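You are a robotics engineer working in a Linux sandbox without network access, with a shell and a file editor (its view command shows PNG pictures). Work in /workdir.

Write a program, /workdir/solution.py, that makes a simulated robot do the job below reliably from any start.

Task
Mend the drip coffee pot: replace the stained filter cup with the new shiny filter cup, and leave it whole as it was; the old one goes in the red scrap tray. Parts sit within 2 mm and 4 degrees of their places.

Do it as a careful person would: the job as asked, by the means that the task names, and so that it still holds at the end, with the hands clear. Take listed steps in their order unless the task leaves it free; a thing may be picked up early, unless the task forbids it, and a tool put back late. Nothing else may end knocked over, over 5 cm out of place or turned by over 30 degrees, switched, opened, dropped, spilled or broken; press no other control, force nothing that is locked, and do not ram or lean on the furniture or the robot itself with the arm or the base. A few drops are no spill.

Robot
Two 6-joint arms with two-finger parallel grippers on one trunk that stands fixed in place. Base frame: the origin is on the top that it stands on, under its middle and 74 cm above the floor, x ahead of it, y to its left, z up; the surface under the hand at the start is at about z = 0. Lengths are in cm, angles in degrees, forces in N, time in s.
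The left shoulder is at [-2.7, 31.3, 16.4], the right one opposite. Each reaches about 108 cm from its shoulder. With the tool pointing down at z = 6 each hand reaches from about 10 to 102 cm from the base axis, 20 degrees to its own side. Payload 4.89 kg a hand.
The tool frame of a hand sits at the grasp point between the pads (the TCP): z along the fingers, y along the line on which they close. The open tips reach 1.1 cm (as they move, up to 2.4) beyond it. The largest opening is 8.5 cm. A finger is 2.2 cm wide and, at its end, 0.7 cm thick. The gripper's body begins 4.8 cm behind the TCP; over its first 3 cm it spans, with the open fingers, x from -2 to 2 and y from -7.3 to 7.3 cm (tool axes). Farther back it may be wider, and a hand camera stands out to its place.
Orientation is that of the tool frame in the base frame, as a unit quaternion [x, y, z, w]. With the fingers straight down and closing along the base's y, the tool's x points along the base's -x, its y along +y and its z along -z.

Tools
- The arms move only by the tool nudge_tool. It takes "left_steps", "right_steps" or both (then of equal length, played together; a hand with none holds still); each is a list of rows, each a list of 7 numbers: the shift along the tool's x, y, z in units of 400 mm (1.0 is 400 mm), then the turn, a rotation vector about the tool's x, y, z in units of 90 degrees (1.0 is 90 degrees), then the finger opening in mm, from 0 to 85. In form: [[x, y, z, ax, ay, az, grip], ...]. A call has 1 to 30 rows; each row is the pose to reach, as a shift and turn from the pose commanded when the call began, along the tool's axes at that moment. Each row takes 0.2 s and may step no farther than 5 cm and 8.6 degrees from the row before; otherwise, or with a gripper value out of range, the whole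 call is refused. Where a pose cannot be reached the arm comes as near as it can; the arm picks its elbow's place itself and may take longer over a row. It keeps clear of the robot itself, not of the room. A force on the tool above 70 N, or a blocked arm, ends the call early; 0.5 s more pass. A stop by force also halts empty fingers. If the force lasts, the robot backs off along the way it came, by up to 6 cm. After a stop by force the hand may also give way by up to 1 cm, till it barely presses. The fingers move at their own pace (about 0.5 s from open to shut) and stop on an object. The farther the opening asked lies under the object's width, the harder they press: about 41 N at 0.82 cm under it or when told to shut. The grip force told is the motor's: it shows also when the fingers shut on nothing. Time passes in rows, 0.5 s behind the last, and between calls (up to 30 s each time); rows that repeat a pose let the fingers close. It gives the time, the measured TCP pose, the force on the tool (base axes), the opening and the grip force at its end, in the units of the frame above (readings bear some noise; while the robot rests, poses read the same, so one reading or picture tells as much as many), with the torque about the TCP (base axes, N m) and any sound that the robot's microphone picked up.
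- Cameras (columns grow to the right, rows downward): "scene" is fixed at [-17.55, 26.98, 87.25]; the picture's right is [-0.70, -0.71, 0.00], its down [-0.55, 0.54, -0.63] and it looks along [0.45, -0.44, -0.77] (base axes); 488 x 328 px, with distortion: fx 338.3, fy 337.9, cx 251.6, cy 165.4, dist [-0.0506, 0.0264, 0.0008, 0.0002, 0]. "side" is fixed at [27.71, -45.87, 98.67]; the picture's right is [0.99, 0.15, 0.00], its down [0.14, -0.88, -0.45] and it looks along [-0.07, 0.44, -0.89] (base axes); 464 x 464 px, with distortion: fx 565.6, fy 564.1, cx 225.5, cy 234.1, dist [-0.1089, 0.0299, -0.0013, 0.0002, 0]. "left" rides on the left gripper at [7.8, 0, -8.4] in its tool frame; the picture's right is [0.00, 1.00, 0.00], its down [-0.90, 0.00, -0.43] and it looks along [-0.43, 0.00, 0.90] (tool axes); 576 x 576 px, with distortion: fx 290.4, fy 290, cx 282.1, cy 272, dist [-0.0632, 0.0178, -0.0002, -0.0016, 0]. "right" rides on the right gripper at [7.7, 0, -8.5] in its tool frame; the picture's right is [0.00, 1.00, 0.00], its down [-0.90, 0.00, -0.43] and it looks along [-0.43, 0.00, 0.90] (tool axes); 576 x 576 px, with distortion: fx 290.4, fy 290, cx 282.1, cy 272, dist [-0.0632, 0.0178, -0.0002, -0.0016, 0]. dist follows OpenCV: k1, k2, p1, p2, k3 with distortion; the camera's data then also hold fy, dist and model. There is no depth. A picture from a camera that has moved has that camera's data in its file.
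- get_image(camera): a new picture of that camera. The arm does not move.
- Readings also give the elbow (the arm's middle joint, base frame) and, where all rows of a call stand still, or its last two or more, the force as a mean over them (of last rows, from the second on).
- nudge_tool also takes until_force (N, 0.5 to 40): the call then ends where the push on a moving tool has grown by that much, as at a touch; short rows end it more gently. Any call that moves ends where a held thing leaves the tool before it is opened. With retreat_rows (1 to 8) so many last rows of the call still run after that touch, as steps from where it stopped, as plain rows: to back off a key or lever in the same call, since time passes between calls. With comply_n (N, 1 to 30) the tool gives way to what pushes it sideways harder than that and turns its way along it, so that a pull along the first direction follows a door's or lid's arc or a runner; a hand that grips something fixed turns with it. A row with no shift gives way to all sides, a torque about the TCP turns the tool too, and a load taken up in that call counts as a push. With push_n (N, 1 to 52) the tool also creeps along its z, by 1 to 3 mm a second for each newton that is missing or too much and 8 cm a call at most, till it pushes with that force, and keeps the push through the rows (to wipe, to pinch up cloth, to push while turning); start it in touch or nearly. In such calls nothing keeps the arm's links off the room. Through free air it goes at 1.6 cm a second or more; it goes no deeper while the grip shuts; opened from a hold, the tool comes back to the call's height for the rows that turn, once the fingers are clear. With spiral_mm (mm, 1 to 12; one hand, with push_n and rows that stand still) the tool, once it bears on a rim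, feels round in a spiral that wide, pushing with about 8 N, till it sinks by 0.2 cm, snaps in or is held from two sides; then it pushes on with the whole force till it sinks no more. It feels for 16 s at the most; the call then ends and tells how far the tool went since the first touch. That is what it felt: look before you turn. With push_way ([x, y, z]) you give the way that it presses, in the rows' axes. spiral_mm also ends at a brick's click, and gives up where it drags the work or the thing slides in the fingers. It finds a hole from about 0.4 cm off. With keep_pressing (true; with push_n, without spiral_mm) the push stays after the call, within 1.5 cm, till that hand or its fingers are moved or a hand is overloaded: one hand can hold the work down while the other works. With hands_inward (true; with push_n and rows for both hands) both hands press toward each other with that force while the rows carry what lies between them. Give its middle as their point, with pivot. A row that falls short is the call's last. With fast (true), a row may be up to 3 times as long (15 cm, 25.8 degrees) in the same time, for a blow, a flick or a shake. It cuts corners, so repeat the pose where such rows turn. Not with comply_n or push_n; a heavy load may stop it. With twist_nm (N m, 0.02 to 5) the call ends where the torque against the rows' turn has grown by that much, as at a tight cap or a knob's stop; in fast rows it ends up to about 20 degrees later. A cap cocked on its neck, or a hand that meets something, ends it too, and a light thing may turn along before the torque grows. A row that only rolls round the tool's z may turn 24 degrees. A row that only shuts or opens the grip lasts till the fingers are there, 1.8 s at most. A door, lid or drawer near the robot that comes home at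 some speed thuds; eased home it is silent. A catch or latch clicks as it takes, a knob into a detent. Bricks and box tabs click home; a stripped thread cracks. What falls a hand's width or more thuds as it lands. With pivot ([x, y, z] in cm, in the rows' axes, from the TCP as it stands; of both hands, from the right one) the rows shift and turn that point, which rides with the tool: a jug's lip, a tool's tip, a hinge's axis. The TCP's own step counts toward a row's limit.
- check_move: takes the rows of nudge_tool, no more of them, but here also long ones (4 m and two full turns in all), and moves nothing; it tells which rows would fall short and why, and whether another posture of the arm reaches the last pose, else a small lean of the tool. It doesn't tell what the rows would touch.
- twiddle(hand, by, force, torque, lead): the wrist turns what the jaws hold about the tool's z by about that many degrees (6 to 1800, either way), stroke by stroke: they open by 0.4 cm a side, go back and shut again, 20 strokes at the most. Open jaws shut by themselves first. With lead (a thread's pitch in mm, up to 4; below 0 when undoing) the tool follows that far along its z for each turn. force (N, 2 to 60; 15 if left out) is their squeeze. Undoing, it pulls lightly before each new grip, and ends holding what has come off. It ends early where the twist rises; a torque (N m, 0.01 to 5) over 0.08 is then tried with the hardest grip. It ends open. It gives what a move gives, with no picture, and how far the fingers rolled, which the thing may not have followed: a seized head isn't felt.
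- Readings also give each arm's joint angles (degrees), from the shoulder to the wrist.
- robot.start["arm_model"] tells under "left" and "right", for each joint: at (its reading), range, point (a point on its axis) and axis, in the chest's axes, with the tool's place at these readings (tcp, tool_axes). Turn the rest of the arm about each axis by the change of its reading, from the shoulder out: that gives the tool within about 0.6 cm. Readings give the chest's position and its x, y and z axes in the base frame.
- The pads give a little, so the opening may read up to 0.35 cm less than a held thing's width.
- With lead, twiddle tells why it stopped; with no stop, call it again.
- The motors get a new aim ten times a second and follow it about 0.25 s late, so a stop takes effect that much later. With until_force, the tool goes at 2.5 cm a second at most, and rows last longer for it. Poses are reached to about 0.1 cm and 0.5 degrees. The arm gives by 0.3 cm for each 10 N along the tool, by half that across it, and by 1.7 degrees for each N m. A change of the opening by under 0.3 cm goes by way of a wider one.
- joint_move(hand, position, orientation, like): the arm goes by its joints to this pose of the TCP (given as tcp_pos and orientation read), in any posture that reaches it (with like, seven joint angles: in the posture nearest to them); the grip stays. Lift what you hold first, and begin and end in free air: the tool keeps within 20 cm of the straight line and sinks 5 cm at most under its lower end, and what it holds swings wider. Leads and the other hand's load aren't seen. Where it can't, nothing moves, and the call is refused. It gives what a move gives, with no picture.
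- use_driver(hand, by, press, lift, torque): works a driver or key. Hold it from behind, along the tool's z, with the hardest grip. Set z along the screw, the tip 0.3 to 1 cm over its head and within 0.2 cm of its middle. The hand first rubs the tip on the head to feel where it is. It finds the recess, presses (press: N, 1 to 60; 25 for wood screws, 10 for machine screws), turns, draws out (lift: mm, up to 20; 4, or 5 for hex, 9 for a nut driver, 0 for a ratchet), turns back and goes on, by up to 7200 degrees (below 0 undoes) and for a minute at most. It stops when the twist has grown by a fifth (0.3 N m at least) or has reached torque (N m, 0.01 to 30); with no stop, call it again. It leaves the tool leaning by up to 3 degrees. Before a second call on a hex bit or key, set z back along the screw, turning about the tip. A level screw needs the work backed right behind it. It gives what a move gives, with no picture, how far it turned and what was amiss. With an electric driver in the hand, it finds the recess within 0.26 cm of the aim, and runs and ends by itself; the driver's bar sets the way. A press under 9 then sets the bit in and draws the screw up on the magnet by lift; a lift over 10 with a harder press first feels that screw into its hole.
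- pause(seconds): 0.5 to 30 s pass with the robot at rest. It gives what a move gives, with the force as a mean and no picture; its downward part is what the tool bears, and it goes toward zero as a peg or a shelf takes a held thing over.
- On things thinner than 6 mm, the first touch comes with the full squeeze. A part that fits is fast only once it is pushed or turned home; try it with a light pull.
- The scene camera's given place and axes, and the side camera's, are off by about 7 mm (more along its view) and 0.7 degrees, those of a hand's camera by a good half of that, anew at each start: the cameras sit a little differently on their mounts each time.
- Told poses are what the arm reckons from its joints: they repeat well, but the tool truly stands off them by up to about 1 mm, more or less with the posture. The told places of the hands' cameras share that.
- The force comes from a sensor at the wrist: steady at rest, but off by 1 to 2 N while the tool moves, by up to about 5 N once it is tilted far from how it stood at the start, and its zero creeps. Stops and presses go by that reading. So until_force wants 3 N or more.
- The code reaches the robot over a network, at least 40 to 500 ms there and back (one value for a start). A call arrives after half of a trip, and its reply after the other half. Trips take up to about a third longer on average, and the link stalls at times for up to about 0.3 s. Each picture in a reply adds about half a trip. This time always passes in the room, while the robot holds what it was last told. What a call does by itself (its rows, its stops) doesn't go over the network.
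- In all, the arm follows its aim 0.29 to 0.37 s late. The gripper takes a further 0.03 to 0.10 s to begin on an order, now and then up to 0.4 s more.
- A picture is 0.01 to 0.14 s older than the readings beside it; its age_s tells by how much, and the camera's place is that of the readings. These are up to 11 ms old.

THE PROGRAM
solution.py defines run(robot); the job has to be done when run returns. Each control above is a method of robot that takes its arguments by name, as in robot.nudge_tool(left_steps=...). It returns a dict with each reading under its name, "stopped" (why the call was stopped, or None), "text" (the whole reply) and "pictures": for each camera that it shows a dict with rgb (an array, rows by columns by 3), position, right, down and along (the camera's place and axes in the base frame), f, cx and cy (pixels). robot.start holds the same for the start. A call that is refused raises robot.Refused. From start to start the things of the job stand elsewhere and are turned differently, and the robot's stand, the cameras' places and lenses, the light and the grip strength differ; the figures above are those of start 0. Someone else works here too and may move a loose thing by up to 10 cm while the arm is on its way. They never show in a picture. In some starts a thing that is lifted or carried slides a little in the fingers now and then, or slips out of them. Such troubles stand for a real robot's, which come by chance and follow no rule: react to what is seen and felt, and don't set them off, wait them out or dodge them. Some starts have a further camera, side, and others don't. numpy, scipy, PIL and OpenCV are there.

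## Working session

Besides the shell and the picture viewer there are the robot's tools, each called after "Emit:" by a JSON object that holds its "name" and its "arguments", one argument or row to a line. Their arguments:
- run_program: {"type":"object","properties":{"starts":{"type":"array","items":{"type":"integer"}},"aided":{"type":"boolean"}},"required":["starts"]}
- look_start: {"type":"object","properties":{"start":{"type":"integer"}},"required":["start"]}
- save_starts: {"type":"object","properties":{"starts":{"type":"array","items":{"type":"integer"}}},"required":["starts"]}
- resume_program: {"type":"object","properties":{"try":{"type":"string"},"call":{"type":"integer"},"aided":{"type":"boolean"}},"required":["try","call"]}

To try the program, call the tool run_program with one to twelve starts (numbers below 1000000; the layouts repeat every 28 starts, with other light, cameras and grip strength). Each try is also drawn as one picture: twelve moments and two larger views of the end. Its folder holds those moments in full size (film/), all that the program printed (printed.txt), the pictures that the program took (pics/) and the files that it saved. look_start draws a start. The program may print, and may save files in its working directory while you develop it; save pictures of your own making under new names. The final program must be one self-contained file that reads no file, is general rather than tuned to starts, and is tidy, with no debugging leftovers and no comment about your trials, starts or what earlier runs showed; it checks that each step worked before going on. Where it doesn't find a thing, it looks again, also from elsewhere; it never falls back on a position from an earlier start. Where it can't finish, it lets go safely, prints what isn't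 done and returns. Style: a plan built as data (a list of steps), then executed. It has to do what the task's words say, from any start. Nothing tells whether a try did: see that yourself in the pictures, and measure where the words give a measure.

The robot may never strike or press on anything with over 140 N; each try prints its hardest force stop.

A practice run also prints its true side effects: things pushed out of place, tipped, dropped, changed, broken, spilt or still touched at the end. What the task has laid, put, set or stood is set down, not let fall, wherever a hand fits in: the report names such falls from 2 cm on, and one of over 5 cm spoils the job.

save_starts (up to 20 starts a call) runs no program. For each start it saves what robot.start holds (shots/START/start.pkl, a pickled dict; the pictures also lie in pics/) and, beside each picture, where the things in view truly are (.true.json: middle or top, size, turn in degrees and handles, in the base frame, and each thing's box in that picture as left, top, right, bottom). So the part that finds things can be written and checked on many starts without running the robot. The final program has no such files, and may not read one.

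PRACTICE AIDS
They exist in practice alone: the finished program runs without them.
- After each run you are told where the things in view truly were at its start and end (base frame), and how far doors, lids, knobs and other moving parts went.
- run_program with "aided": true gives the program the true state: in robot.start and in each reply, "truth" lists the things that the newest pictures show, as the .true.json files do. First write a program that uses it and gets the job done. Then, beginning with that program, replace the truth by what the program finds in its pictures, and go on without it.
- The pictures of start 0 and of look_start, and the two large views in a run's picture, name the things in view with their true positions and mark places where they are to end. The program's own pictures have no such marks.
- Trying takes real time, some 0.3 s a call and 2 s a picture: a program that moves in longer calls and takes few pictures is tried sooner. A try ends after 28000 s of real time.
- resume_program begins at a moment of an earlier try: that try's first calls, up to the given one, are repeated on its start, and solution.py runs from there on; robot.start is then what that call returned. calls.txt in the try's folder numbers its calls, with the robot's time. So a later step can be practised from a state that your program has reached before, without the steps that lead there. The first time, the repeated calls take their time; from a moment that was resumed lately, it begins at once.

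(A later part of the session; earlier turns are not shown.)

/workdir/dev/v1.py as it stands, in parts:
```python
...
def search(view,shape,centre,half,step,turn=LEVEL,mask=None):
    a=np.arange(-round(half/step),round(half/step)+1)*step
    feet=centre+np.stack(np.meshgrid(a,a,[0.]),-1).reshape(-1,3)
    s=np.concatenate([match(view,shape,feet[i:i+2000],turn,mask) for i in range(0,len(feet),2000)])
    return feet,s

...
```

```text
62 move right t=259.4 [39.5 -3.3 22.5] err [ 0.   -0.02  0.02] 0.5 F [-0.3  0.3 -0.3] op 2.81 0.0 j1 33.9  
62 move right t=261.4 [39.4 -3.2 22. ] err [ 0.    0.04 -0.06] 0.3 F [-0.4  0.2  0. ] op 8.5 0.0 j1 34.1  
63 move right t=263.1 [47.2 -3.2 22. ] err [-0.04 -0.05  0.05] 0.6 F [-0.4  0.5 -0.2] op 8.5 0.1 j1 29.7

start 4: the program ran to its end; ended at 254 s after 170 calls; force stops 0; side effects: none; picture: runs/013_start4/film.png
truly, at the start (base frame, cm): drip pot middle [17.6, -11.2, 4.2], turned -95.0 degrees; shiny filter cup middle [19.5, -23.7, 4.2], turned 175.0 degrees; drip pot lid middle [17.6, -11.1, 14.5], turned -95.0 degrees; stained filter cup middle [17.6, -11.1, 9.4], turned -95.0 degrees; scrap top [16.6, 16.7, 0.4], turned -92.0 degrees; dial middle [70.0, -14.0, 20.8], turned to 0.0 degrees (shut 0.0, open 355.0); kitchen timer middle [70.0, -14.0, 17.7], turned 0.0 degrees; drip coffee pot leaflet middle [39.2, -10.1, 13.3], turned -87.0 degrees; kitchen scale tare button middle [78.5, -48.6, 17.9], slid to -0.0 (shut 0.0, open 0.2); kitchen scale middle [73.0, -40.0, 16.9], turned 0.0 degrees; empty can middle [87.0, -10.0, 21.9], turned 0.0 degrees
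truly, at the end (base frame, cm): drip pot middle [17.6, -11.2, 4.2], turned -95.0 degrees; shiny filter cup middle [17.7, -11.2, 9.4], turned -96.0 degrees; drip pot lid middle [17.8, -11.1, 14.5], turned -95.0 degrees; stained filter cup middle [16.6, 16.6, 3.8], turned -95.0 degrees; scrap top [16.6, 16.7, 0.4], turned -92.0 degrees; drip coffee pot leaflet middle [39.2, -10.1, 13.3], turned -87.0 degrees; coffee board middle [17.6, -11.1, 0.4], turned -95.0 degrees; red scrap tray middle [16.6, 16.7, 1.4], turned -92.0 degrees; dial middle [70.0, -14.0, 20.8], turned to 0.0 degrees (shut 0.0, open 355.0); kitchen timer middle [70.0, -14.0, 17.7], turned 0.0 degrees
truly, parts that move: dial turns from 0 (shut) to 355 (open) degrees: 0 at the start, 0 to 0 on the way, 0 at the end; kitchen scale tare button slides from 0 (shut) to 2 (open) mm: -0 at the start, -0 to -0 on the way, -0 at the end; bag clip jaw turns from 0 (shut) to 110 (open) degrees: -0 at the start, -0 to -0 on the way, -0 at the end
.1 -0.9  1.2] op 1.29 39.7 j1 63.1 HELD water spreader dish [-0.05  0.02 -2.46] tilt 0 yaw -95.0 
SEAT dish -0.06 [0.13, 0.01, 0.0]
55 move left t=219.3 [ 17.8 -11.1  15.4] err [ 0.01 -0.05  0.01] 0.4 F [-0.2 -0.7 -0.1] op 2.64 0.0 j1 63.3 HELD water spreader dish [-0.06  0.07 -2.47] tilt 0 yaw -95.0 
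55 move left t=221.1 [ 17.8 -11.1  20.4] err [-0.01 -0.01 -0.02] 0.3 F [-0.2 -0.3 -0.8] op 2.64 0.1 j1 63.3  
55 move left t=224.1 [30.5  1.  18. ] err [-0.03 -0.05  0.03] 0.2 F [ 0.  -0.5  0.1] op 8.51 0.0 j1 42.9  
56 move left t=226.2 [22.7  1.  10.3] err [0.05 0.   0.02] 0.5 F [-0.3 -0.8  0.2] op 2.81 0.0 j1 50.2  
57 move left t=229.3 [22.7  1.   6.1] err [ 0.01  0.07 -0.02] 0.3 F [ 0.2 -0.6  0.6] op 2.81 0.1 j1 50.2  
57 move left t=233.1 [22.7  1.   7.3] err [-0.02 -0.03 -0.07] 0.4 F [ 0.1 -0.6 -0.7] op 1.75 39.7 j1 50.3  
58 move left t=234.8 [22.7  1.   8.3] err [0.04 0.06 0.03] 0.3 F [-0.3 -0.6 -1.1] op 1.75 39.3 j1 50.1 HELD drip pot lid [ 0.06 -0.06 -3.03] tilt 0 yaw -95.0 
58 move left t=237.1 [22.7  1.  21.5] err [-0.04  0.02  0.04] 0.4 F [ 0.2 -0.6 -1.1] op 1.75 39.9 j1 50.2 HELD drip pot lid [ 0.04 -0.02 -3.04] tilt 0 yaw -94.0 
59 move left t=239.4 [ 25.5 -11.1  21.5] err [-0.06 -0.06 -0.1 ] 0.4 F [-0.1 -0.2 -0.7] op 1.75 39.4 j1 56.1 HELD drip pot lid [-0.04 -0.04 -3.04] tilt 0 yaw -95.0 
60 move left t=241.8 [ 17.6 -11.1  20.7] err [0.07 0.03 0.08] 0.5 F [-0.3 -0.3 -0.6] op 1.75 40.1 j1 63.2 HELD drip pot lid [-0.01  0.03 -3.08] tilt 0 yaw -94.0 
61 move left t=243.1 [ 17.7 -11.1  20.5] err [-0.01 -0.04 -0.02] 0.4 F [-0.2 -0.2 -0.3] op 1.75 39.5 j1 63.3 HELD drip pot lid [ 0.   -0.03 -3.06] tilt 0 yaw -95.0 
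STOPPED stopped in row 15 (left hand): the force on the tool changed by as much as was asked; the commanded pose now lies on the row's line, as far along as t
61 move left t=246.8 [ 17.7 -11.1  16.9] err [ 0.03 -0.    0.61] 0.4 F [ 0.4 -0.3  0.4] op 1.75 40.6 j1 63.4 HELD drip pot lid [ 0.06  0.03 -3.09] tilt 0 yaw -94.0 
SEAT lid 0.01 [0.07, 0.04, 0.01]
62 move left t=248.5 [ 17.7 -11.1  17.5] err [-0.04  0.1  -0.02] 0.4 F [ 0.  -0.8 -0.2] op 2.81 0.1 j1 63.2 HELD drip pot lid [ 0.1  -0.07 -2.97] tilt 0 yaw -95.0 
62 move left t=250.3 [ 17.7 -11.1  22.5] err [-0.02 -0.11 -0.04] 0.4 F [ 0.  -0.2 -0.8] op 2.81 0.1 j1 63.5  
62 move left t=251.5 [ 17.8 -11.1  22. ] err [0.02 0.07 0.04] 0.3 F [ 0.  -0.6 -0.1] op 8.51 0.1 j1 63.1  
63 move left t=253.2 [ 25.6 -11.1  22. ] err [ 0.02 -0.03 -0.03] 0.6 F [-0.3 -0.5 -0.3] op 8.51 0.2 j1 55.9

start 6: the program ran to its end; ended at 308 s after 172 calls; force stops 0; side effects: none; picture: runs/013_start6/film.png
truly, at the start (base frame, cm): drip pot middle [15.7, -11.6, 4.2], turned -90.0 degrees; shiny filter cup middle [18.7, -23.9, 4.2], turned -180.0 degrees; drip pot lid middle [15.7, -11.5, 14.5], turned -90.0 degrees; stained filter cup middle [15.7, -11.5, 9.4], turned -90.0 degrees; scrap top [15.2, 16.6, 0.4], turned -88.0 degrees; drip coffee pot leaflet middle [39.3, -7.1, 13.3], turned -82.0 degrees; dial middle [70.0, -14.0, 20.8], turned to 0.0 degrees (shut 0.0, open 355.0); kitchen timer middle [70.0, -14.0, 17.7], turned 0.0 degrees; kitchen scale middle [73.0, -40.0, 16.9], turned 0.0 degrees; kitchen scale tare button middle [78.5, -48.6, 17.9], slid to -0.0 (shut 0.0, open 0.2); coffee board middle [15.7, -11.5, 0.4], turned -90.0 degrees
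truly, at the end (base frame, cm): drip pot middle [15.7, -11.6, 4.2], turned -90.0 degrees; shiny filter cup middle [15.7, -11.6, 9.4], turned -90.0 degrees; drip pot lid middle [15.7, -11.7, 14.5], turned -90.0 degrees; stained filter cup middle [15.2, 16.5, 3.8], turned -90.0 degrees; scrap top [15.2, 16.6, 0.4], turned -88.0 degrees; drip coffee pot leaflet middle [39.3, -7.1, 13.3], turned -82.0 degrees; coffee board middle [15.7, -11.5, 0.4], turned -90.0 degrees; red scrap tray middle [15.2, 16.6, 1.4], turned -88.0 degrees
truly, parts that move: dial turns from 0 (shut) to 355 (open) degrees: 0 at the start, 0 to 0 on the way, 0 at the end; kitchen scale tare button slides from 0 (shut) to 2 (open) mm: -0 at the start, -0 to -0 on the way, -0 at the end; bag clip jaw turns from 0 (shut) to 110 (open) degrees: -0 at the start, -0 to -0 on the way, -0 at the end
0.5  0.4] op 1.27 24.9 j1 65.6 HELD water spreader dish [ 0.08 -0.03 -2.44] tilt 0 yaw -90.0 
SEAT dish -0.02 [0.03, -0.02, 0.02]
55 move left t=266.9 [ 15.6 -11.7  15.3] err [ 0.01 -0.01  0.  ] 0.3 F [ 0.3 -0.7 -0.4] op 2.55 0.0 j1 65.5 HELD water spreader dish [ 0.07 -0.02 -2.44] tilt 0 yaw -90.0 
55 move left t=269.0 [ 15.6 -11.7  20.4] err [ 0.   -0.01  0.02] 0.3 F [-0.1 -0.8 -1.2] op 2.55 0.1 j1 65.7  
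55 move left t=272.6 [27.6  1.  18. ] err [-0.06  0.1   0.03] 0.3 F [ 0.1 -0.4 -0.7] op 8.47 0.0 j1 45.5  
56 move left t=275.2 [19.8  1.  10.3] err [-0.03 -0.09 -0.02] 0.4 F [ 0.1  0.  -0.4] op 2.85 0.0 j1 53.2  
57 move left t=278.9 [19.8  1.   6.1] err [ 0.07 -0.03 -0.05] 0.3 F [-0.5 -0.3 -0.7] op 2.85 0.1 j1 53.4  
57 move left t=282.8 [19.8  1.   7.3] err [-0.02  0.04  0.05] 0.5 F [ 0.2 -0.5 -1.9] op 1.8 24.8 j1 53.4  
58 move left t=284.8 [19.8  1.   8.3] err [ 0.03  0.   -0.02] 0.6 F [ 0.2  0.  -1.1] op 1.8 24.6 j1 53.1 HELD drip pot lid [-0.13  0.   -2.98] tilt 1 yaw -90.0 
58 move left t=287.3 [19.8  1.  21.5] err [-0.07  0.04  0.03] 0.3 F [-0.5 -0.4 -1.7] op 1.8 24.8 j1 53.5 HELD drip pot lid [-0.03  0.06 -3.03] tilt 0 yaw -90.0 
59 move left t=290.1 [ 23.5 -11.7  21.5] err [ 0.02 -0.04 -0.05] 0.3 F [ 0.5  0.  -0.6] op 1.8 24.6 j1 58.2 HELD drip pot lid [-0.12  0.04 -2.98] tilt 0 yaw -90.0 
60 move left t=293.0 [ 15.8 -11.7  20.7] err [0.02 0.02 0.07] 0.3 F [-0.1 -0.3 -0.8] op 1.8 24.3 j1 65.4 HELD drip pot lid [-0.04  0.02 -2.97] tilt 0 yaw -90.0 
61 move left t=294.9 [ 15.7 -11.7  20.5] err [-0.04  0.   -0.01] 0.3 F [ 0.  -1.1 -0.7] op 1.8 24.9 j1 65.6 HELD drip pot lid [-0.1   0.02 -2.96] tilt 0 yaw -90.0 
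STOPPED stopped in row 16 (left hand): the force on the tool changed by as much as was asked; the commanded pose now lies on the row's line, as far along as t
61 move left t=298.9 [ 15.7 -11.7  16.9] err [-0.04 -0.03  0.57] 0.3 F [ 0.1 -1.1  0.3] op 1.8 24.6 j1 65.6 HELD drip pot lid [ 0.    0.05 -3.04] tilt 0 yaw -90.0 
SEAT lid -0.03 [0.06, 0.0, 0.02]
62 move left t=301.2 [ 15.7 -11.8  17.4] err [ 0.01 -0.01  0.  ] 0.3 F [ 0.4 -0.7 -0.3] op 2.85 0.0 j1 65.5 HELD drip pot lid [-0.01  0.06 -2.94] tilt 0 yaw -90.0 
62 move left t=303.4 [ 15.7 -11.8  22.5] err [-0.02  0.02 -0.06] 0.2 F [-0.5 -0.3 -0.8] op 2.85 0.0 j1 65.6  
62 move left t=304.9 [ 15.7 -11.7  22. ] err [ 0.02 -0.02  0.07] 0.5 F [ 0.3 -0.5 -0.6] op 8.53 0.2 j1 65.7  
63 move left t=307.2 [ 23.5 -11.7  22. ] err [-0.03  0.06 -0.07] 0.4 F [-0.3 -0.7 -0.9] op 8.53 0.1 j1 58.1

start 7: the program ran to its end; ended at 214 s after 126 calls; force stops 0; side effects: none; picture: runs/013_start7/film.png
truly, at the start (base frame, cm): drip pot middle [15.7, -11.6, 4.2], turned -90.0 degrees; shiny filter cup middle [18.7, -23.9, 4.2], turned 180.0 degrees; drip pot lid middle [15.7, -11.5, 14.5], turned -90.0 degrees; stained filter cup middle [15.7, -11.5, 9.4], turned -90.0 degrees; scrap top [15.3, 16.8, 0.4], turned -106.0 degrees; dial middle [70.0, -14.0, 20.8], turned to 0.0 degrees (shut 0.0, open 355.0); kitchen timer middle [70.0, -14.0, 17.7], turned 0.0 degrees; drip coffee pot leaflet middle [40.1, -16.7, 13.3], turned -100.0 degrees; empty can middle [87.0, -10.0, 21.9], turned 0.0 degrees; kitchen scale middle [73.0, -40.0, 16.9], turned 0.0 degrees; empty can middle [84.0, -23.0, 21.9], turned 0.0 degrees; kitchen scale tare button middle [78.5, -48.6, 17.9], slid to -0.0 (shut 0.0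, open 0.2)
truly, at the end (base frame, cm): drip pot middle [15.7, -11.6, 4.2], turned -90.0 degrees; shiny filter cup middle [15.8, -11.6, 9.4], turned -85.0 degrees; coffee press disc middle [10.8, -17.3, 2.4], turned 113.0 degrees; water spreader dish middle [11.7, 1.0, 2.1], turned -90.0 degrees; drip pot lid middle [19.8, 1.0, 3.1], turned -90.0 degrees; stained filter cup middle [15.4, 16.8, 3.8], turned -90.0 degrees; scrap top [15.3, 16.8, 0.4], turned -106.0 degrees; coffee board middle [15.7, -11.5, 0.4], turned -90.0 degrees; drip coffee pot leaflet middle [40.1, -16.7, 13.3], turned -100.0 degrees; red scrap tray middle [15.3, 16.8, 1.4], turned -106.0 degrees
truly, parts that move: dial turns from 0 (shut) to 355 (open) degrees: 0 at the start, 0 to 0 on the way, 0 at the end; kitchen scale tare button slides from 0 (shut) to 2 (open) mm: -0 at the start, -0 to -0 on the way, -0 at the end; bag clip jaw turns from 0 (shut) to 110 (open) degrees: -0 at the start, -0 to -0 on the way, -0 at the end
0.9] op 5.96 37.7 j1 65.6 HELD shiny filter cup [-0.04 -0.02 -2.12] tilt 0 yaw -85.0 
40 move left t=181.8 [ 15.7 -11.6  14.2] err [ 0.   -0.03  0.  ] 0.2 F [-0.1  0.2 -0.5] op 5.96 37.6 j1 65.4 HELD shiny filter cup [ 0.06  0.01 -2.22] tilt 0 yaw -85.0 
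STOPPED stopped in row 14 (left hand): the force on the tool changed by as much as was asked; the commanded pose now lies on the row's line, as far along as t
40 move left t=185.3 [ 15.7 -11.6  11. ] err [0.02 0.   0.58] 0.2 F [-0.3  0.5  1.3] op 5.96 38.3 j1 65.4 HELD shiny filter cup [ 0.04 -0.02 -2.2 ] tilt 0 yaw -85.0 
SEAT new -0.02 [-0.06, -0.09, 0.01]
41 move left t=187.4 [ 15.8 -11.6  11.6] err [-0.01  0.    0.  ] 0.2 F [-0.1  0.3  0. ] op 8.53 0.0 j1 65.4 HELD shiny filter cup [ 0.05 -0.02 -2.2 ] tilt 0 yaw -85.0 
41 move left t=189.4 [ 15.8 -11.6  17. ] err [-0.01  0.01 -0.03] 0.2 F [-0.1  0.5 -0.6] op 8.53 0.0 j1 65.4  
41 move left t=191.8 [ 18.6 -24.1  18. ] err [-0.04  0.01  0.08] 0.5 F [0.1 0.7 0. ] op 8.53 0.0 j1 67.7  
42 move left t=194.3 [ 10.8 -24.1  10.7] err [0.   0.01 0.  ] 0.4 F [-0.6  0.8  0.4] op 2.39 0.0 j1 74.2  
43 move left t=197.8 [ 10.8 -24.1   6.7] err [-0.01 -0.03  0.  ] 0.3 F [-0.4  0.3 -0.2] op 2.39 0.1 j1 74.2  
43 move left t=199.4 [ 10.8 -24.1   6.7] err [-0.01 -0.03  0.  ] 0.3 F [-0.3  0.7 -0.5] op 1.4 39.3 j1 74.2  
44 move left t=201.9 [ 10.8 -24.1   8.7] err [ 0.03  0.01 -0.01] 0.5 F [-0.5  0.5 -0.6] op 1.4 38.5 j1 74.1 HELD coffee press disc [ 0.07 -0.01 -3.39] tilt 0 yaw -90.0 
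44 move left t=204.3 [ 10.8 -24.1  21.9] err [-0.01  0.07  0.03] 0.3 F [ 0.   0.6 -0.2] op 0.0 30.0 j1 74.2 HELD coffee press disc [ 1.000e-02  6.830e+00 -1.953e+01] tilt 111 yaw 114.0 ['heard: thud']
LOST
45 move left t=206.2 [ 10.8 -24.   24. ] err [ 0.   -0.04 -0.01] 0.3 F [-0.1  0.4 -0.3] op 8.53 0.1 j1 74.2  
46 move left t=208.9 [ 18.7 -11.5  30. ] err [ 0.05 -0.05  0.  ] 0.2 F [-0.7  0.2  0. ] op 8.53 0.1 j1 62.5  
47 move left t=213.0 [ 18.7 -11.5  30. ] err [-0.03  0.05 -0.03] 0.2 F [ 0.   0.2 -0.3] op 8.53 0.2 j1 62.5  
drip pot [15.7, -11.6, 4.2] 0
shiny filter cup [15.8, -11.6, 9.4] 0
drip pot lid [19.8, 1.0, 3.1] 0
stained filter cup [15.4, 16.8, 3.8] 0
kitchen timer [70.0, -14.0, 17.7] 0
drip coffee pot leaflet [40.1, -16.7, 13.3] 0
empty can [84.0, -23.0, 21.9] 0
kitchen scale [73.0, -40.0, 16.9] 0
coffee board [15.7, -11.5, 0.4] 0
red scrap tray [15.3, 16.8, 1.4] 0
water spreader dish [11.7, 1.0, 2.1] 0
bag clip [41.7, 34.5, 0.6] 0
coffee press disc [10.8, -17.3, 2.4] 113

start 8: the program ran to its end; ended at 170 s after 106 calls; force stops 0; side effects: none; picture: runs/013_start8/film.png
truly, at the start (base frame, cm): drip pot middle [39.3, -3.4, 4.2], turned 90.0 degrees; shiny filter cup middle [36.3, 8.9, 4.2], turned 0.0 degrees; drip pot lid middle [39.3, -3.5, 14.5], turned 90.0 degrees; stained filter cup middle [39.3, -3.5, 9.4], turned 90.0 degrees; scrap top [38.9, -34.6, 0.4], turned 74.0 degrees; red scrap tray middle [38.9, -34.6, 1.4], turned 74.0 degrees; drip coffee pot leaflet middle [17.4, -3.8, 13.3], turned 85.0 degrees; coffee board middle [39.3, -3.5, 0.4], turned 90.0 degrees; bag clip jaw middle [13.4, -50.0, 0.9], turned to -0.0 degrees (shut 0.0, open 110.0); bag clip middle [13.3, -49.5, 0.6], turned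 10.0 degrees
truly, at the end (base frame, cm): drip pot middle [39.3, -3.4, 4.2], turned 90.0 degrees; shiny filter cup middle [36.3, 8.9, 4.2], turned -1.0 degrees; coffee press disc middle [44.1, 9.0, 3.3], turned 90.0 degrees; water spreader dish middle [43.3, -16.0, 2.1], turned 90.0 degrees; drip pot lid middle [35.3, -16.0, 3.1], turned 90.0 degrees; stained filter cup middle [39.0, -34.6, 3.8], turned 90.0 degrees; scrap top [38.9, -34.6, 0.4], turned 74.0 degrees; coffee board middle [39.3, -3.5, 0.4], turned 90.0 degrees; drip coffee pot leaflet middle [19.2, -4.2, 13.3], turned 89.0 degrees; red scrap tray middle [38.9, -34.6, 1.4], turned 74.0 degrees
truly, parts that move: bag clip jaw turns from 0 (shut) to 110 (open) degrees: -0 at the start, -0 to -0 on the way, -0 at the end
.4] err [-0.06 -0.08  0.01] 0.4 F [-0.1 -0.2  0.2] op 5.98 26.7 j1 -10.8 HELD stained filter cup [-0.03  0.03 -2.11] tilt 0 yaw 91.0 
33 move right t=134.2 [ 38.9 -34.6   9.4] err [ 0.07 -0.   -0.03] 0.4 F [-0.6  0.8 -0.3] op 5.98 26.9 j1 -10.6 HELD stained filter cup [ 0.    0.03 -2.08] tilt 0 yaw 90.0 
STOPPED stopped in row 17 (right hand): the force on the tool changed by as much as was asked; the commanded pose now lies on the row's line, as far along as 
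33 move right t=138.4 [ 38.9 -34.6   5.3] err [ 0.07 -0.03  0.64] 0.4 F [-0.4  1.4  1.3] op 5.98 26.6 j1 -11.2 HELD stained filter cup [ 0.    0.06 -2.15] tilt 0 yaw 90.0 
SEAT old 0.04 [-0.22, -0.12, 0.01]
34 move right t=140.4 [ 39.  -34.7   6. ] err [0. 0. 0.] 0.3 F [-0.9  1.   0.7] op 8.5 0.0 j1 -10.9 HELD stained filter cup [ 0.    0.06 -2.15] tilt 0 yaw 90.0 
34 move right t=142.3 [ 39.  -34.7  10.9] err [-0.15  0.08  0.01] 0.4 F [ 0.2 -0.7  0.1] op 8.5 0.0 j1 -10.8  
34 move right t=146.7 [36.3  1.1 18. ] err [ 0.01 -0.04 -0.23] 0.3 F [-0.6  0.6  1.1] op 8.5 0.0 j1 40.3  
35 move right t=149.1 [36.3  8.9 10.3] err [0.05 0.05 0.15] 0.2 F [ 0.3 -0.2  0.5] op 8.5 0.1 j1 46.1  
36 move right t=152.4 [36.3  8.9  6.3] err [-0.06 -0.02  0.  ] 0.2 F [ 0.  -0.3  0.7] op 8.5 0.1 j1 46.1  
36 move right t=154.7 [36.3  8.9  6.3] err [0.06 0.01 0.04] 0.4 F [-1.1 -0.3  3.2] op 5.98 26.6 j1 46.2  
37 move right t=156.8 [36.3  8.9  8.3] err [-0.01 -0.06 -0.09] 0.3 F [-0.9  0.6 -1.1] op 5.98 26.8 j1 46.0 HELD shiny filter cup [ 0.01  0.06 -2.11] tilt 1 yaw 0.0 
STOPPED stopped in row 7 (right hand): the held thing left the tool; the commanded pose is now the measured one
37 move right t=159.0 [36.3  8.9 21.5] err [ 0.03  0.03 -1.97] 0.4 F [-0.4  0.2  1.2] op 0.0 21.1 j1 46.2 HELD shiny filter cup [ -0.03  -0.03 -15.33] tilt 0 yaw -1.0 
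LOST
38 move right t=162.9 [36.3  8.9 24. ] err [-0.05 -0.05 -0.11] 0.3 F [ 0.2  0.1 -0.1] op 8.47 0.0 j1 46.1  
39 move right t=165.3 [42.3 -3.5 30. ] err [0.09 0.   0.01] 0.3 F [-0.3 -0.4  0.1] op 8.47 0.0 j1 32.0  
40 move right t=169.3 [42.3 -3.5 30. ] err [ 0.    0.05 -0.03] 0.1 F [-0.4 -0.2  0.3] op 8.47 0.1 j1 32.0  
drip pot [39.3, -3.4, 4.2] 0
shiny filter cup [36.3, 8.9, 4.2] 0
drip pot lid [35.3, -16.0, 3.1] 0
stained filter cup [39.0, -34.6, 3.8] 0
red scrap tray [38.9, -34.6, 1.4] 0
drip coffee pot leaflet [19.2, -4.2, 13.3] 0
coffee board [39.3, -3.5, 0.4] 0
bag clip [13.3, -49.5, 0.6] 0
water spreader dish [43.3, -16.0, 2.1] 0
coffee press disc [44.1, 9.0, 3.3] 0

start 9: the program ran to its end; ended at 260 s after 172 calls; force stops 0; side effects: none; picture: runs/013_start9/film.png
truly, at the start (base frame, cm): drip pot middle [15.7, -11.6, 4.2], turned -90.0 degrees; shiny filter cup middle [18.7, -23.9, 4.2], turned -180.0 degrees; drip pot lid middle [15.7, -11.5, 14.5], turned -90.0 degrees; stained filter cup middle [15.7, -11.5, 9.4], turned -90.0 degrees; scrap top [16.2, 17.8, 0.4], turned -103.0 degrees; drip coffee pot leaflet middle [39.3, -8.9, 13.3], turned -91.0 degrees; kitchen scale middle [73.0, -40.0, 16.9], turned 0.0 degrees; dial middle [70.0, -14.0, 20.8], turned to 0.0 degrees (shut 0.0, open 355.0); kitchen timer middle [70.0, -14.0, 17.7], turned 0.0 degrees; kitchen scale tare button middle [78.5, -48.6, 17.9], slid to -0.0 (shut 0.0, open 0.2); coffee board middle [15.7, -11.5, 0.4], turned -90.0 degrees
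truly, at the end (base frame, cm): drip pot middle [15.7, -11.6, 4.2], turned -90.0 degrees; shiny filter cup middle [15.8, -11.6, 9.4], turned -89.0 degrees; drip pot lid middle [15.9, -11.6, 14.5], turned -86.0 degrees; stained filter cup middle [16.2, 17.8, 3.8], turned -90.0 degrees; scrap top [16.2, 17.8, 0.4], turned -103.0 degrees; drip coffee pot leaflet middle [39.3, -8.9, 13.3], turned -91.0 degrees; coffee board middle [15.7, -11.5, 0.4], turned -90.0 degrees; red scrap tray middle [16.2, 17.8, 1.4], turned -103.0 degrees
truly, parts that move: dial turns from 0 (shut) to 355 (open) degrees: 0 at the start, 0 to 0 on the way, 0 at the end; kitchen scale tare button slides from 0 (shut) to 2 (open) mm: -0 at the start, -0 to -0 on the way, -0 at the end; bag clip jaw turns from 0 (shut) to 110 (open) degrees: -0 at the start, -0 to -0 on the way, -0 at the end
9] 0.1 F [0.  0.2 0.7] op 1.28 26.5 j1 65.4 HELD water spreader dish [-0.01  0.03 -2.51] tilt 0 yaw -91.0 
SEAT dish -0.01 [-0.01, 0.01, 0.01]
55 move left t=225.5 [ 15.8 -11.6  15.4] err [0. 0. 0.] 0.1 F [0.1 0.1 0.4] op 2.64 0.1 j1 65.4 HELD water spreader dish [-0.01  0.03 -2.51] tilt 0 yaw -91.0 
55 move left t=227.3 [ 15.8 -11.6  20.4] err [-0.02 -0.01  0.03] 0.1 F [ 0.3 -0.1 -0.4] op 2.64 0.1 j1 65.4  
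55 move left t=230.2 [27.5  1.  18. ] err [-0.01  0.07 -0.06] 0.4 F [-0.3  0.4  0.3] op 8.48 0.0 j1 45.5  
56 move left t=232.5 [19.7  1.  10.3] err [-0.04  0.06  0.06] 0.3 F [ 0.1 -0.3  0.5] op 2.85 0.0 j1 53.4  
57 move left t=235.7 [19.7  1.   6.1] err [ 0.01 -0.06 -0.04] 0.2 F [-0.3  0.2  0.5] op 2.85 0.1 j1 53.5  
57 move left t=239.3 [19.7  1.   7.3] err [ 0.01 -0.05 -0.01] 0.6 F [ 0.   0.4 -0.6] op 1.76 26.1 j1 53.5  
58 move left t=241.1 [19.7  1.   8.3] err [-0.04  0.07  0.08] 0.2 F [-0.2  0.2 -0.6] op 1.76 26.7 j1 53.4 HELD drip pot lid [-0.06  0.03 -3.08] tilt 0 yaw -86.0 
58 move left t=243.3 [19.7  1.  21.5] err [ 0.04  0.07 -0.04] 0.2 F [ 0.1  0.1 -0.2] op 1.76 26.9 j1 53.4 HELD drip pot lid [-0.04 -0.07 -3.06] tilt 0 yaw -86.0 
59 move left t=245.8 [ 23.6 -11.6  21.5] err [ 0.02 -0.05  0.02] 0.3 F [-0.5  0.8  0.1] op 1.76 26.9 j1 58.1 HELD drip pot lid [-0.02 -0.05 -3.08] tilt 0 yaw -86.0 
60 move left t=248.2 [ 15.9 -11.6  20.7] err [-0.07  0.03 -0.01] 0.3 F [-0.1  0.   0.1] op 1.76 27.2 j1 65.3 HELD drip pot lid [-0.05  0.02 -3.09] tilt 0 yaw -86.0 
61 move left t=249.5 [ 15.8 -11.6  20.5] err [ 0.01 -0.03 -0.03] 0.4 F [0.1 0.3 0.7] op 1.76 26.6 j1 65.4 HELD drip pot lid [-0.06 -0.05 -3.06] tilt 0 yaw -85.0 
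STOPPED stopped in row 15 (left hand): the force on the tool changed by as much as was asked; the commanded pose now lies on the row's line, as far along as t
61 move left t=253.3 [ 15.8 -11.6  16.9] err [ 0.03 -0.03  0.59] 0.3 F [-0.1  0.1  1.1] op 1.76 26.8 j1 65.4 HELD drip pot lid [ 0.02  0.05 -3.08] tilt 0 yaw -86.0 
SEAT lid -0.01 [-0.02, 0.0, 0.01]
62 move left t=255.0 [ 15.9 -11.6  17.5] err [ 0.01 -0.01  0.  ] 0.4 F [0.  0.4 0.9] op 2.85 0.0 j1 65.3 HELD drip pot lid [ 0.01  0.06 -2.98] tilt 0 yaw -86.0 
62 move left t=256.8 [ 15.9 -11.6  22.5] err [0.   0.07 0.01] 0.3 F [0.3 0.1 0. ] op 2.85 0.1 j1 65.4  
62 move left t=258.1 [ 15.9 -11.6  22. ] err [-0.02  0.   -0.04] 0.5 F [-0.1  0.2  0.3] op 8.51 0.0 j1 65.2  
63 move left t=260.1 [ 23.7 -11.6  22. ] err [ 0.   -0.08  0.02] 0.4 F [-0.4  0.5  0.4] op 8.51 0.0 j1 58.1

start 10: the program ran to its end; ended at 229 s after 177 calls; force stops 0; side effects: none; picture: runs/013_start10/film.png
truly, at the start (base frame, cm): drip pot middle [15.7, -11.6, 4.2], turned -90.0 degrees; shiny filter cup middle [18.7, -23.9, 4.2], turned -180.0 degrees; drip pot lid middle [15.7, -11.5, 14.5], turned -90.0 degrees; stained filter cup middle [15.7, -11.5, 9.4], turned -90.0 degrees; scrap top [15.6, 16.0, 0.4], turned -110.0 degrees; drip coffee pot leaflet middle [39.7, -5.8, 13.3], turned -92.0 degrees; dial middle [70.0, -14.0, 20.8], turned to 0.0 degrees (shut 0.0, open 355.0); kitchen timer middle [70.0, -14.0, 17.7], turned 0.0 degrees; coffee board middle [15.7, -11.5, 0.4], turned -90.0 degrees; kitchen scale tare button middle [78.5, -48.6, 17.9], slid to -0.0 (shut 0.0, open 0.2); kitchen scale middle [73.0, -40.0, 16.9], turned 0.0 degrees
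truly, at the end (base frame, cm): drip pot middle [15.7, -11.6, 4.2], turned -90.0 degrees; shiny filter cup middle [15.7, -11.6, 9.4], turned -90.0 degrees; drip pot lid middle [15.7, -11.6, 14.5], turned -90.0 degrees; stained filter cup middle [15.6, 15.9, 3.8], turned -90.0 degrees; scrap top [15.6, 16.0, 0.4], turned -110.0 degrees; drip coffee pot leaflet middle [39.7, -5.8, 13.3], turned -92.0 degrees; coffee board middle [15.7, -11.5, 0.4], turned -90.0 degrees; red scrap tray middle [15.6, 16.0, 1.4], turned -110.0 degrees
truly, parts that move: dial turns from 0 (shut) to 355 (open) degrees: 0 at the start, 0 to 0 on the way, 0 at the end; kitchen scale tare button slides from 0 (shut) to 2 (open) mm: -0 at the start, -0 to -0 on the way, -0 at the end; bag clip jaw turns from 0 (shut) to 110 (open) degrees: -0 at the start, -0 to -0 on the way, -0 at the end
 F [ 0.1 -0.2  0.2] op 2.79 0.1 j1 53.3  
58 move left t=207.4 [19.7  1.   7.3] err [ 0.01 -0.03  0.  ] 0.4 F [ 0.2 -0.2 -0.5] op 1.81 21.7 j1 53.7  
59 move left t=208.8 [19.7  1.   8.3] err [0.   0.01 0.06] 0.3 F [ 0.1 -0.3 -0.5] op 1.81 22.1 j1 53.5 HELD drip pot lid [ 0.   -0.01 -3.06] tilt 0 yaw -90.0 
59 move left t=210.8 [19.7  1.  21.5] err [-0.02  0.09  0.01] 0.2 F [ 0.1 -0.2 -0.6] op 1.81 21.7 j1 53.5 HELD drip pot lid [ 0.02  0.01 -3.01] tilt 0 yaw -90.0 
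60 move left t=212.8 [ 23.5 -11.6  21.5] err [ 0.03  0.   -0.01] 0.5 F [ 0.5  0.  -0.3] op 1.81 21.6 j1 58.1 HELD drip pot lid [-0.03  0.   -3.1 ] tilt 0 yaw -90.0 
61 move left t=214.7 [ 15.7 -11.6  20.7] err [ 0.06 -0.07  0.01] 0.4 F [-0.1 -0.1 -0.2] op 1.81 21.6 j1 65.4 HELD drip pot lid [ 0.01 -0.03 -3.01] tilt 0 yaw -90.0 
62 move left t=215.6 [ 15.7 -11.6  20.5] err [0.   0.05 0.07] 0.4 F [-0.2 -0.3 -0.4] op 1.81 21.8 j1 65.6 HELD drip pot lid [ 0.01  0.02 -3.08] tilt 1 yaw -90.0 
STOPPED stopped in row 12 (left hand): the force on the tool changed by as much as was asked; the commanded pose now lies on the row's line, as far along as t
62 move left t=218.5 [ 15.7 -11.6  16.9] err [-0.01  0.02  1.39] 0.3 F [-0.3 -0.2 -0.4] op 1.81 21.7 j1 65.6 HELD drip pot lid [ 0.02  0.05 -3.  ] tilt 0 yaw -90.0 
SEAT lid 0.79 [0.04, -0.04, -0.01]
62 move left t=219.6 [ 15.7 -11.6  18.8] err [-0.02  0.02  0.  ] 0.4 F [-0.1  0.  -0.6] op 1.81 21.8 j1 65.3 HELD drip pot lid [ 0.04 -0.07 -3.  ] tilt 1 yaw -90.0 
62 move left t=220.4 [ 15.7 -11.5  18.8] err [-0.06 -0.01 -0.01] 0.3 F [-0.1 -0.3 -0.3] op 1.81 21.7 j1 65.6 HELD drip pot lid [ 0.04  0.04 -3.08] tilt 0 yaw -90.0 
STOPPED stopped in row 8 (left hand): the force on the tool changed by as much as was asked; the commanded pose now lies on the row's line, as far along as th
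62 move left t=222.6 [ 15.7 -11.5  16.9] err [-0.02 -0.04  0.58] 0.3 F [-0.4  0.1  1.1] op 1.81 21.3 j1 65.5 HELD drip pot lid [ 0.   -0.03 -3.08] tilt 0 yaw -91.0 
SEAT lid -0.02 [0.05, 0.01, 0.0]
63 move left t=223.9 [ 15.7 -11.6  17.5] err [ 0.02 -0.01 -0.01] 0.6 F [ 0.1 -0.4  0.3] op 2.83 0.1 j1 65.3 HELD drip pot lid [-0.02 -0.02 -2.97] tilt 0 yaw -90.0 
63 move left t=225.5 [ 15.7 -11.6  22.5] err [ 0.03  0.   -0.03] 0.4 F [-0.1 -0.1 -0.1] op 2.83 0.2 j1 65.3  
63 move left t=227.1 [ 15.7 -11.6  22. ] err [0.   0.06 0.03] 0.2 F [ 0.  -0.1  0.2] op 8.53 0.0 j1 65.5  
64 move left t=228.5 [ 23.5 -11.6  22. ] err [-0.01 -0.03  0.04] 0.1 F [ 0.1 -0.3 -0.3] op 8.53 0.0 j1 58.2

start 11: the program ran to its end; ended at 296 s after 174 calls; force stops 0; side effects: none; picture: runs/013_start11/film.png
truly, at the start (base frame, cm): drip pot middle [25.7, -11.6, 4.2], turned -90.0 degrees; shiny filter cup middle [28.7, -23.9, 4.2], turned -180.0 degrees; drip pot lid middle [25.7, -11.5, 14.5], turned -90.0 degrees; stained filter cup middle [25.7, -11.5, 9.4], turned -90.0 degrees; scrap top [25.7, 15.5, 0.4], turned -96.0 degrees; dial middle [80.0, -14.0, 20.8], turned to 0.0 degrees (shut 0.0, open 355.0); drip coffee pot leaflet middle [48.8, -14.7, 13.3], turned -98.0 degrees; kitchen timer middle [80.0, -14.0, 17.7], turned 0.0 degrees; kitchen scale middle [83.0, -40.0, 16.9], turned 0.0 degrees
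truly, at the end (base frame, cm): drip pot middle [25.7, -11.7, 4.2], turned -90.0 degrees; shiny filter cup middle [25.8, -11.7, 9.4], turned -90.0 degrees; drip pot lid middle [25.9, -11.7, 14.5], turned -89.0 degrees; stained filter cup middle [25.8, 15.5, 3.8], turned -90.0 degrees; scrap top [25.7, 15.5, 0.4], turned -96.0 degrees; drip coffee pot leaflet middle [48.8, -14.7, 13.3], turned -98.0 degrees; coffee board middle [25.7, -11.5, 0.4], turned -90.0 degrees; red scrap tray middle [25.7, 15.5, 1.4], turned -96.0 degrees
truly, parts that move: dial turns from 0 (shut) to 355 (open) degrees: 0 at the start, 0 to 0 on the way, 0 at the end; bag clip jaw turns from 0 (shut) to 110 (open) degrees: -0 at the start, -0 to -0 on the way, -0 at the end
8] err [0.   0.02 0.6 ] 0.4 F [-0.3 -0.1  1.7] op 1.27 27.5 j1 56.3 HELD water spreader dish [-0.04 -0.01 -2.5 ] tilt 0 yaw -91.0 
SEAT dish 0.0 [0.02, -0.05, 0.02]
55 move left t=256.1 [ 25.8 -11.7  15.4] err [0.01 0.   0.  ] 0.5 F [0.1 0.1 0.5] op 2.64 0.0 j1 56.0 HELD water spreader dish [-0.05 -0.01 -2.5 ] tilt 0 yaw -91.0 
55 move left t=258.1 [ 25.8 -11.7  20.4] err [-0.01  0.01  0.05] 0.2 F [-0.1  0.6  0.4] op 2.64 0.1 j1 56.2  
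55 move left t=261.1 [37.5  1.  18. ] err [ 0.11 -0.01  0.04] 0.5 F [-0.2  0.3  0.6] op 8.47 0.0 j1 37.5  
56 move left t=263.7 [29.7  1.  10.3] err [-0.09 -0.07  0.03] 0.3 F [-0.4 -0.3  1.4] op 2.76 0.1 j1 43.7  
57 move left t=267.2 [29.7  1.   6.1] err [ 0.04 -0.04 -0.03] 0.3 F [0.  0.2 0.8] op 2.76 0.0 j1 43.6  
57 move left t=271.2 [29.7  1.   7.3] err [0.   0.07 0.02] 0.5 F [ 0.5 -0.2 -0.2] op 1.8 27.3 j1 43.4  
58 move left t=273.2 [29.7  1.   8.3] err [-0.03 -0.04  0.  ] 0.4 F [0.3 0.1 0. ] op 1.8 27.7 j1 43.4 HELD drip pot lid [ 0.03  0.04 -3.  ] tilt 1 yaw -89.0 
58 move left t=275.5 [29.7  1.  21.5] err [ 0.06 -0.02  0.  ] 0.4 F [-0.4  0.1  0.1] op 1.8 27.9 j1 43.6 HELD drip pot lid [ 0.04  0.02 -3.  ] tilt 0 yaw -90.0 
59 move left t=278.3 [ 33.6 -11.7  21.5] err [ 0.05  0.   -0.05] 0.1 F [0.  0.3 0.7] op 1.8 27.8 j1 49.9 HELD drip pot lid [ 0.05  0.   -3.05] tilt 0 yaw -89.0 
60 move left t=281.0 [ 25.8 -11.7  20.7] err [-0.04  0.03  0.12] 0.3 F [0.2 0.1 0.3] op 1.8 28.2 j1 56.2 HELD drip pot lid [-0.01 -0.03 -3.02] tilt 0 yaw -89.0 
61 move left t=282.8 [ 25.8 -11.7  20.5] err [-0.01  0.01 -0.07] 0.5 F [-0.1  0.1  0.5] op 1.8 28.1 j1 56.2 HELD drip pot lid [ 0.   -0.04 -2.95] tilt 0 yaw -90.0 
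STOPPED stopped in row 15 (left hand): the force on the tool changed by as much as was asked; the commanded pose now lies on the row's line, as far along as t
61 move left t=286.7 [ 25.8 -11.7  16.9] err [ 0.03 -0.03  0.52] 0.5 F [0.2 0.2 1. ] op 1.8 27.6 j1 56.4 HELD drip pot lid [ 0.06  0.   -3.04] tilt 0 yaw -89.0 
SEAT lid -0.08 [-0.08, 0.03, 0.0]
62 move left t=288.9 [ 25.8 -11.7  17.4] err [0. 0. 0.] 0.2 F [0.  0.  1.1] op 2.81 0.0 j1 56.2 HELD drip pot lid [ 0.06  0.   -2.94] tilt 0 yaw -89.0 
62 move left t=290.9 [ 25.8 -11.7  22.5] err [-0.01  0.02  0.  ] 0.4 F [ 0.2  0.2 -0.1] op 2.81 0.1 j1 56.2  
62 move left t=292.9 [ 25.9 -11.7  22. ] err [ 0.03  0.   -0.01] 0.1 F [-0.6  0.1  0.8] op 8.52 0.2 j1 56.1  
63 move left t=295.0 [ 33.7 -11.7  22. ] err [0.01 0.02 0.01] 0.2 F [-0.3  0.   0.3] op 8.52 0.1 j1 49.8
```

```bash
cd /workdir; for s in 1 2 3 4 6 7 8 9 10 11; do echo "== $s: $(grep SEAT runs/013_start$s/printed.txt | awk '{printf "%s %s; ",$2,$3}')"; grep -E "SHIFT|MOVED|heard|left the tool|blocked" runs/013_start$s/printed.txt | grep -v "shiny\|SHIFT.*stained.*SHIFT" | cut -c1-170; done; python - <<'E'
import re,glob,numpy as np
for s in (1,2,3,4,6,7,8,9,10,11):
    prev=None; out=[]
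    for l in open(f'runs/013_start{s}/printed.txt'):
        m=re.search(r'HELD (.*?) \[(.*?)\] tilt (\S+) yaw (\S+)',l)
        if m:
            d=np.array(m[2].split(),float); cur=(m[1],d,float(m[3]),float(m[4]))
            if prev and prev[0]==cur[0] and (np.abs(d-prev[1]).max()>0.21 or abs(cur[2]-prev[2])>1.5 or 2.5<abs(cur[3]-prev[3])<80): out.append(f'   {l.split()[0]} {l.split()[3]} {cur[0][:12]} {prev[1]}->{d} tilt {prev[2]}->{cur[2]} yaw {prev[3]}->{cur[3]}')
            prev=cur
        elif 'move' in l: prev=None
    print(s); print('\n'.join(out))
E
```

```text
== 1: lid -0.05; dish 0.01; disc -0.02; old -0.01; new -0.07; disc -0.04; dish 0.04; lid -0.03; 
== 2: lid 0.05; dish 0.01; disc 0.02; old -0.01; new 0.0; disc -0.05; dish 0.58; dish -0.42; lid 0.71; lid -0.16; 
== 3: lid 0.01; dish 0.01; disc -0.01; old -0.03; new 1.48; new 1.43; new -0.02; disc -0.04; dish -0.04; lid 0.01; 
== 4: lid 0.01; dish 0.03; disc 0.04; old -0.02; new -0.0; disc 0.0; dish -0.06; lid 0.01; 
== 6: lid -0.07; dish -0.01; disc 0.0; old 0.0; new 0.01; disc -0.05; dish -0.02; lid -0.03; 
== 7: lid -0.06; dish -0.08; disc 0.0; old -0.01; new -0.02; 
44 move left t=204.3 [ 10.8 -24.1  21.9] err [-0.01  0.07  0.03] 0.3 F [ 0.   0.6 -0.2] op 0.0 30.0 j1 74.2 HELD coffee press disc [ 1.000e-02  6.830e+00 -1.953e+01] tilt
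== 8: lid 0.05; dish 0.0; disc 0.04; old 0.04; 
SHIFT carry_old drip coffee pot leaflet [17.4 -3.8 13.3] [18.7 -4.1 13.3] 0 88.0
STOPPED stopped in row 7 (right hand): the held thing left the tool; the commanded pose is now the measured one
== 9: lid 0.0; dish 0.01; disc -0.03; old -0.04; new -0.06; disc 0.02; dish -0.01; lid -0.01; 
== 10: lid 0.02; dish -0.04; disc 0.01; old 0.03; new 0.0; disc -0.03; dish 0.0; lid 0.79; lid -0.02; 
SHIFT hover_disc coffee press disc [ 10.9 -24.1   3.3] [ 16.9 -23.8   3.3] 0 -89.0
MOVED coffee press disc [ 10.9 -24.1   0. ] [ 16.9 -23.8   0. ]
SHIFT hover_disc coffee press disc [ 16.9 -23.8   3.3] [ 20.4 -23.7   3.3] 0 -89.0
== 11: lid -0.02; dish -0.04; disc 0.0; old 0.05; new 1.28; new -0.07; disc 0.02; dish 0.0; lid -0.08; 
1
   51 t=217.4 water spread [-0.01 -0.01 -4.42]->[  0.02   0.   -17.77] tilt 0.0->0.0 yaw -91.0->-91.0
   52 t=219.9 water spread [  0.02   0.   -17.77]->[-0.08  0.   -2.5 ] tilt 0.0->0.0 yaw -91.0->-90.0
2
   24 t=104.0 coffee press [-0.01 -0.05 -3.35]->[ 0.08  0.   -3.41] tilt 1.0->0.0 yaw -90.0->-86.0
   31 t=134.0 stained filt [ 0.01 -0.02 -2.12]->[ 0.    0.04 -2.23] tilt 0.0->0.0 yaw -90.0->-95.0
   32 t=137.3 stained filt [ 0.    0.04 -2.23]->[-0.03  0.03 -2.28] tilt 0.0->0.0 yaw -95.0->-98.0
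   44 t=193.1 coffee press [-0.05  0.03 -3.39]->[-0.02  0.   -4.13] tilt 0.0->1.0 yaw -86.0->-82.0
   54 t=234.3 water spread [-0.01 -0.01 -2.78]->[-0.02  0.01 -2.7 ] tilt 0.0->6.0 yaw -89.0->-89.0
   54 t=239.3 water spread [ 0.06  0.06 -2.73]->[-0.04 -0.02 -2.73] tilt 6.0->0.0 yaw -89.0->-89.0
   61 t=269.3 drip pot lid [ 0.06 -0.07 -3.1 ]->[-0.06  0.06 -3.02] tilt 0.0->2.0 yaw -90.0->-90.0
   61 t=274.2 drip pot lid [ 0.01  0.   -3.07]->[ 0.01  0.02 -3.03] tilt 2.0->0.0 yaw -90.0->-90.0
3
   39 t=156.7 shiny filter [ 0.01  0.12 -2.1 ]->[ 0.05  0.02 -2.16] tilt 0.0->0.0 yaw 90.0->86.0
   44 t=186.6 coffee press [-0.02  0.05 -3.39]->[-0.08  0.04 -3.4 ] tilt 0.0->0.0 yaw 90.0->83.0
   45 t=189.0 coffee press [-0.08  0.04 -3.4 ]->[-0.05  0.01 -3.92] tilt 0.0->0.0 yaw 83.0->81.0
4

6
   51 t=253.2 water spread [ 0.09  0.11 -4.5 ]->[  0.07   0.06 -17.75] tilt 0.0->0.0 yaw -90.0->-90.0
   52 t=256.3 water spread [  0.07   0.06 -17.75]->[ 0.03  0.07 -2.38] tilt 0.0->0.0 yaw -90.0->-90.0
7
   39 t=180.1 shiny filter [ 0.07  0.04 -2.13]->[-0.04 -0.02 -2.12] tilt 0.0->0.0 yaw -90.0->-85.0
   44 t=204.3 coffee press [ 0.07 -0.01 -3.39]->[ 1.000e-02  6.830e+00 -1.953e+01] tilt 0.0->111.0 yaw -90.0->114.0
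8
   37 t=159.0 shiny filter [ 0.01  0.06 -2.11]->[ -0.03  -0.03 -15.33] tilt 1.0->0.0 yaw 0.0->-1.0
9
   10 t=46.8 drip pot lid [-0.01 -0.04 -3.03]->[ 0.01 -0.03 -2.91] tilt 0.0->0.0 yaw -90.0->-86.0
   51 t=214.4 water spread [ 0.16 -0.04 -4.44]->[-1.000e-02  1.000e-02 -1.773e+01] tilt 0.0->0.0 yaw -91.0->-91.0
   52 t=217.0 water spread [-1.000e-02  1.000e-02 -1.773e+01]->[ 0.   -0.03 -2.48] tilt 0.0->0.0 yaw -91.0->-91.0
10
   52 t=186.1 water spread [-0.01 -0.05 -4.42]->[  0.06  -0.08 -17.6 ] tilt 0.0->0.0 yaw -90.0->-90.0
   53 t=188.2 water spread [  0.06  -0.08 -17.6 ]->[ 0.   -0.06 -2.44] tilt 0.0->0.0 yaw -90.0->-90.0
11
```

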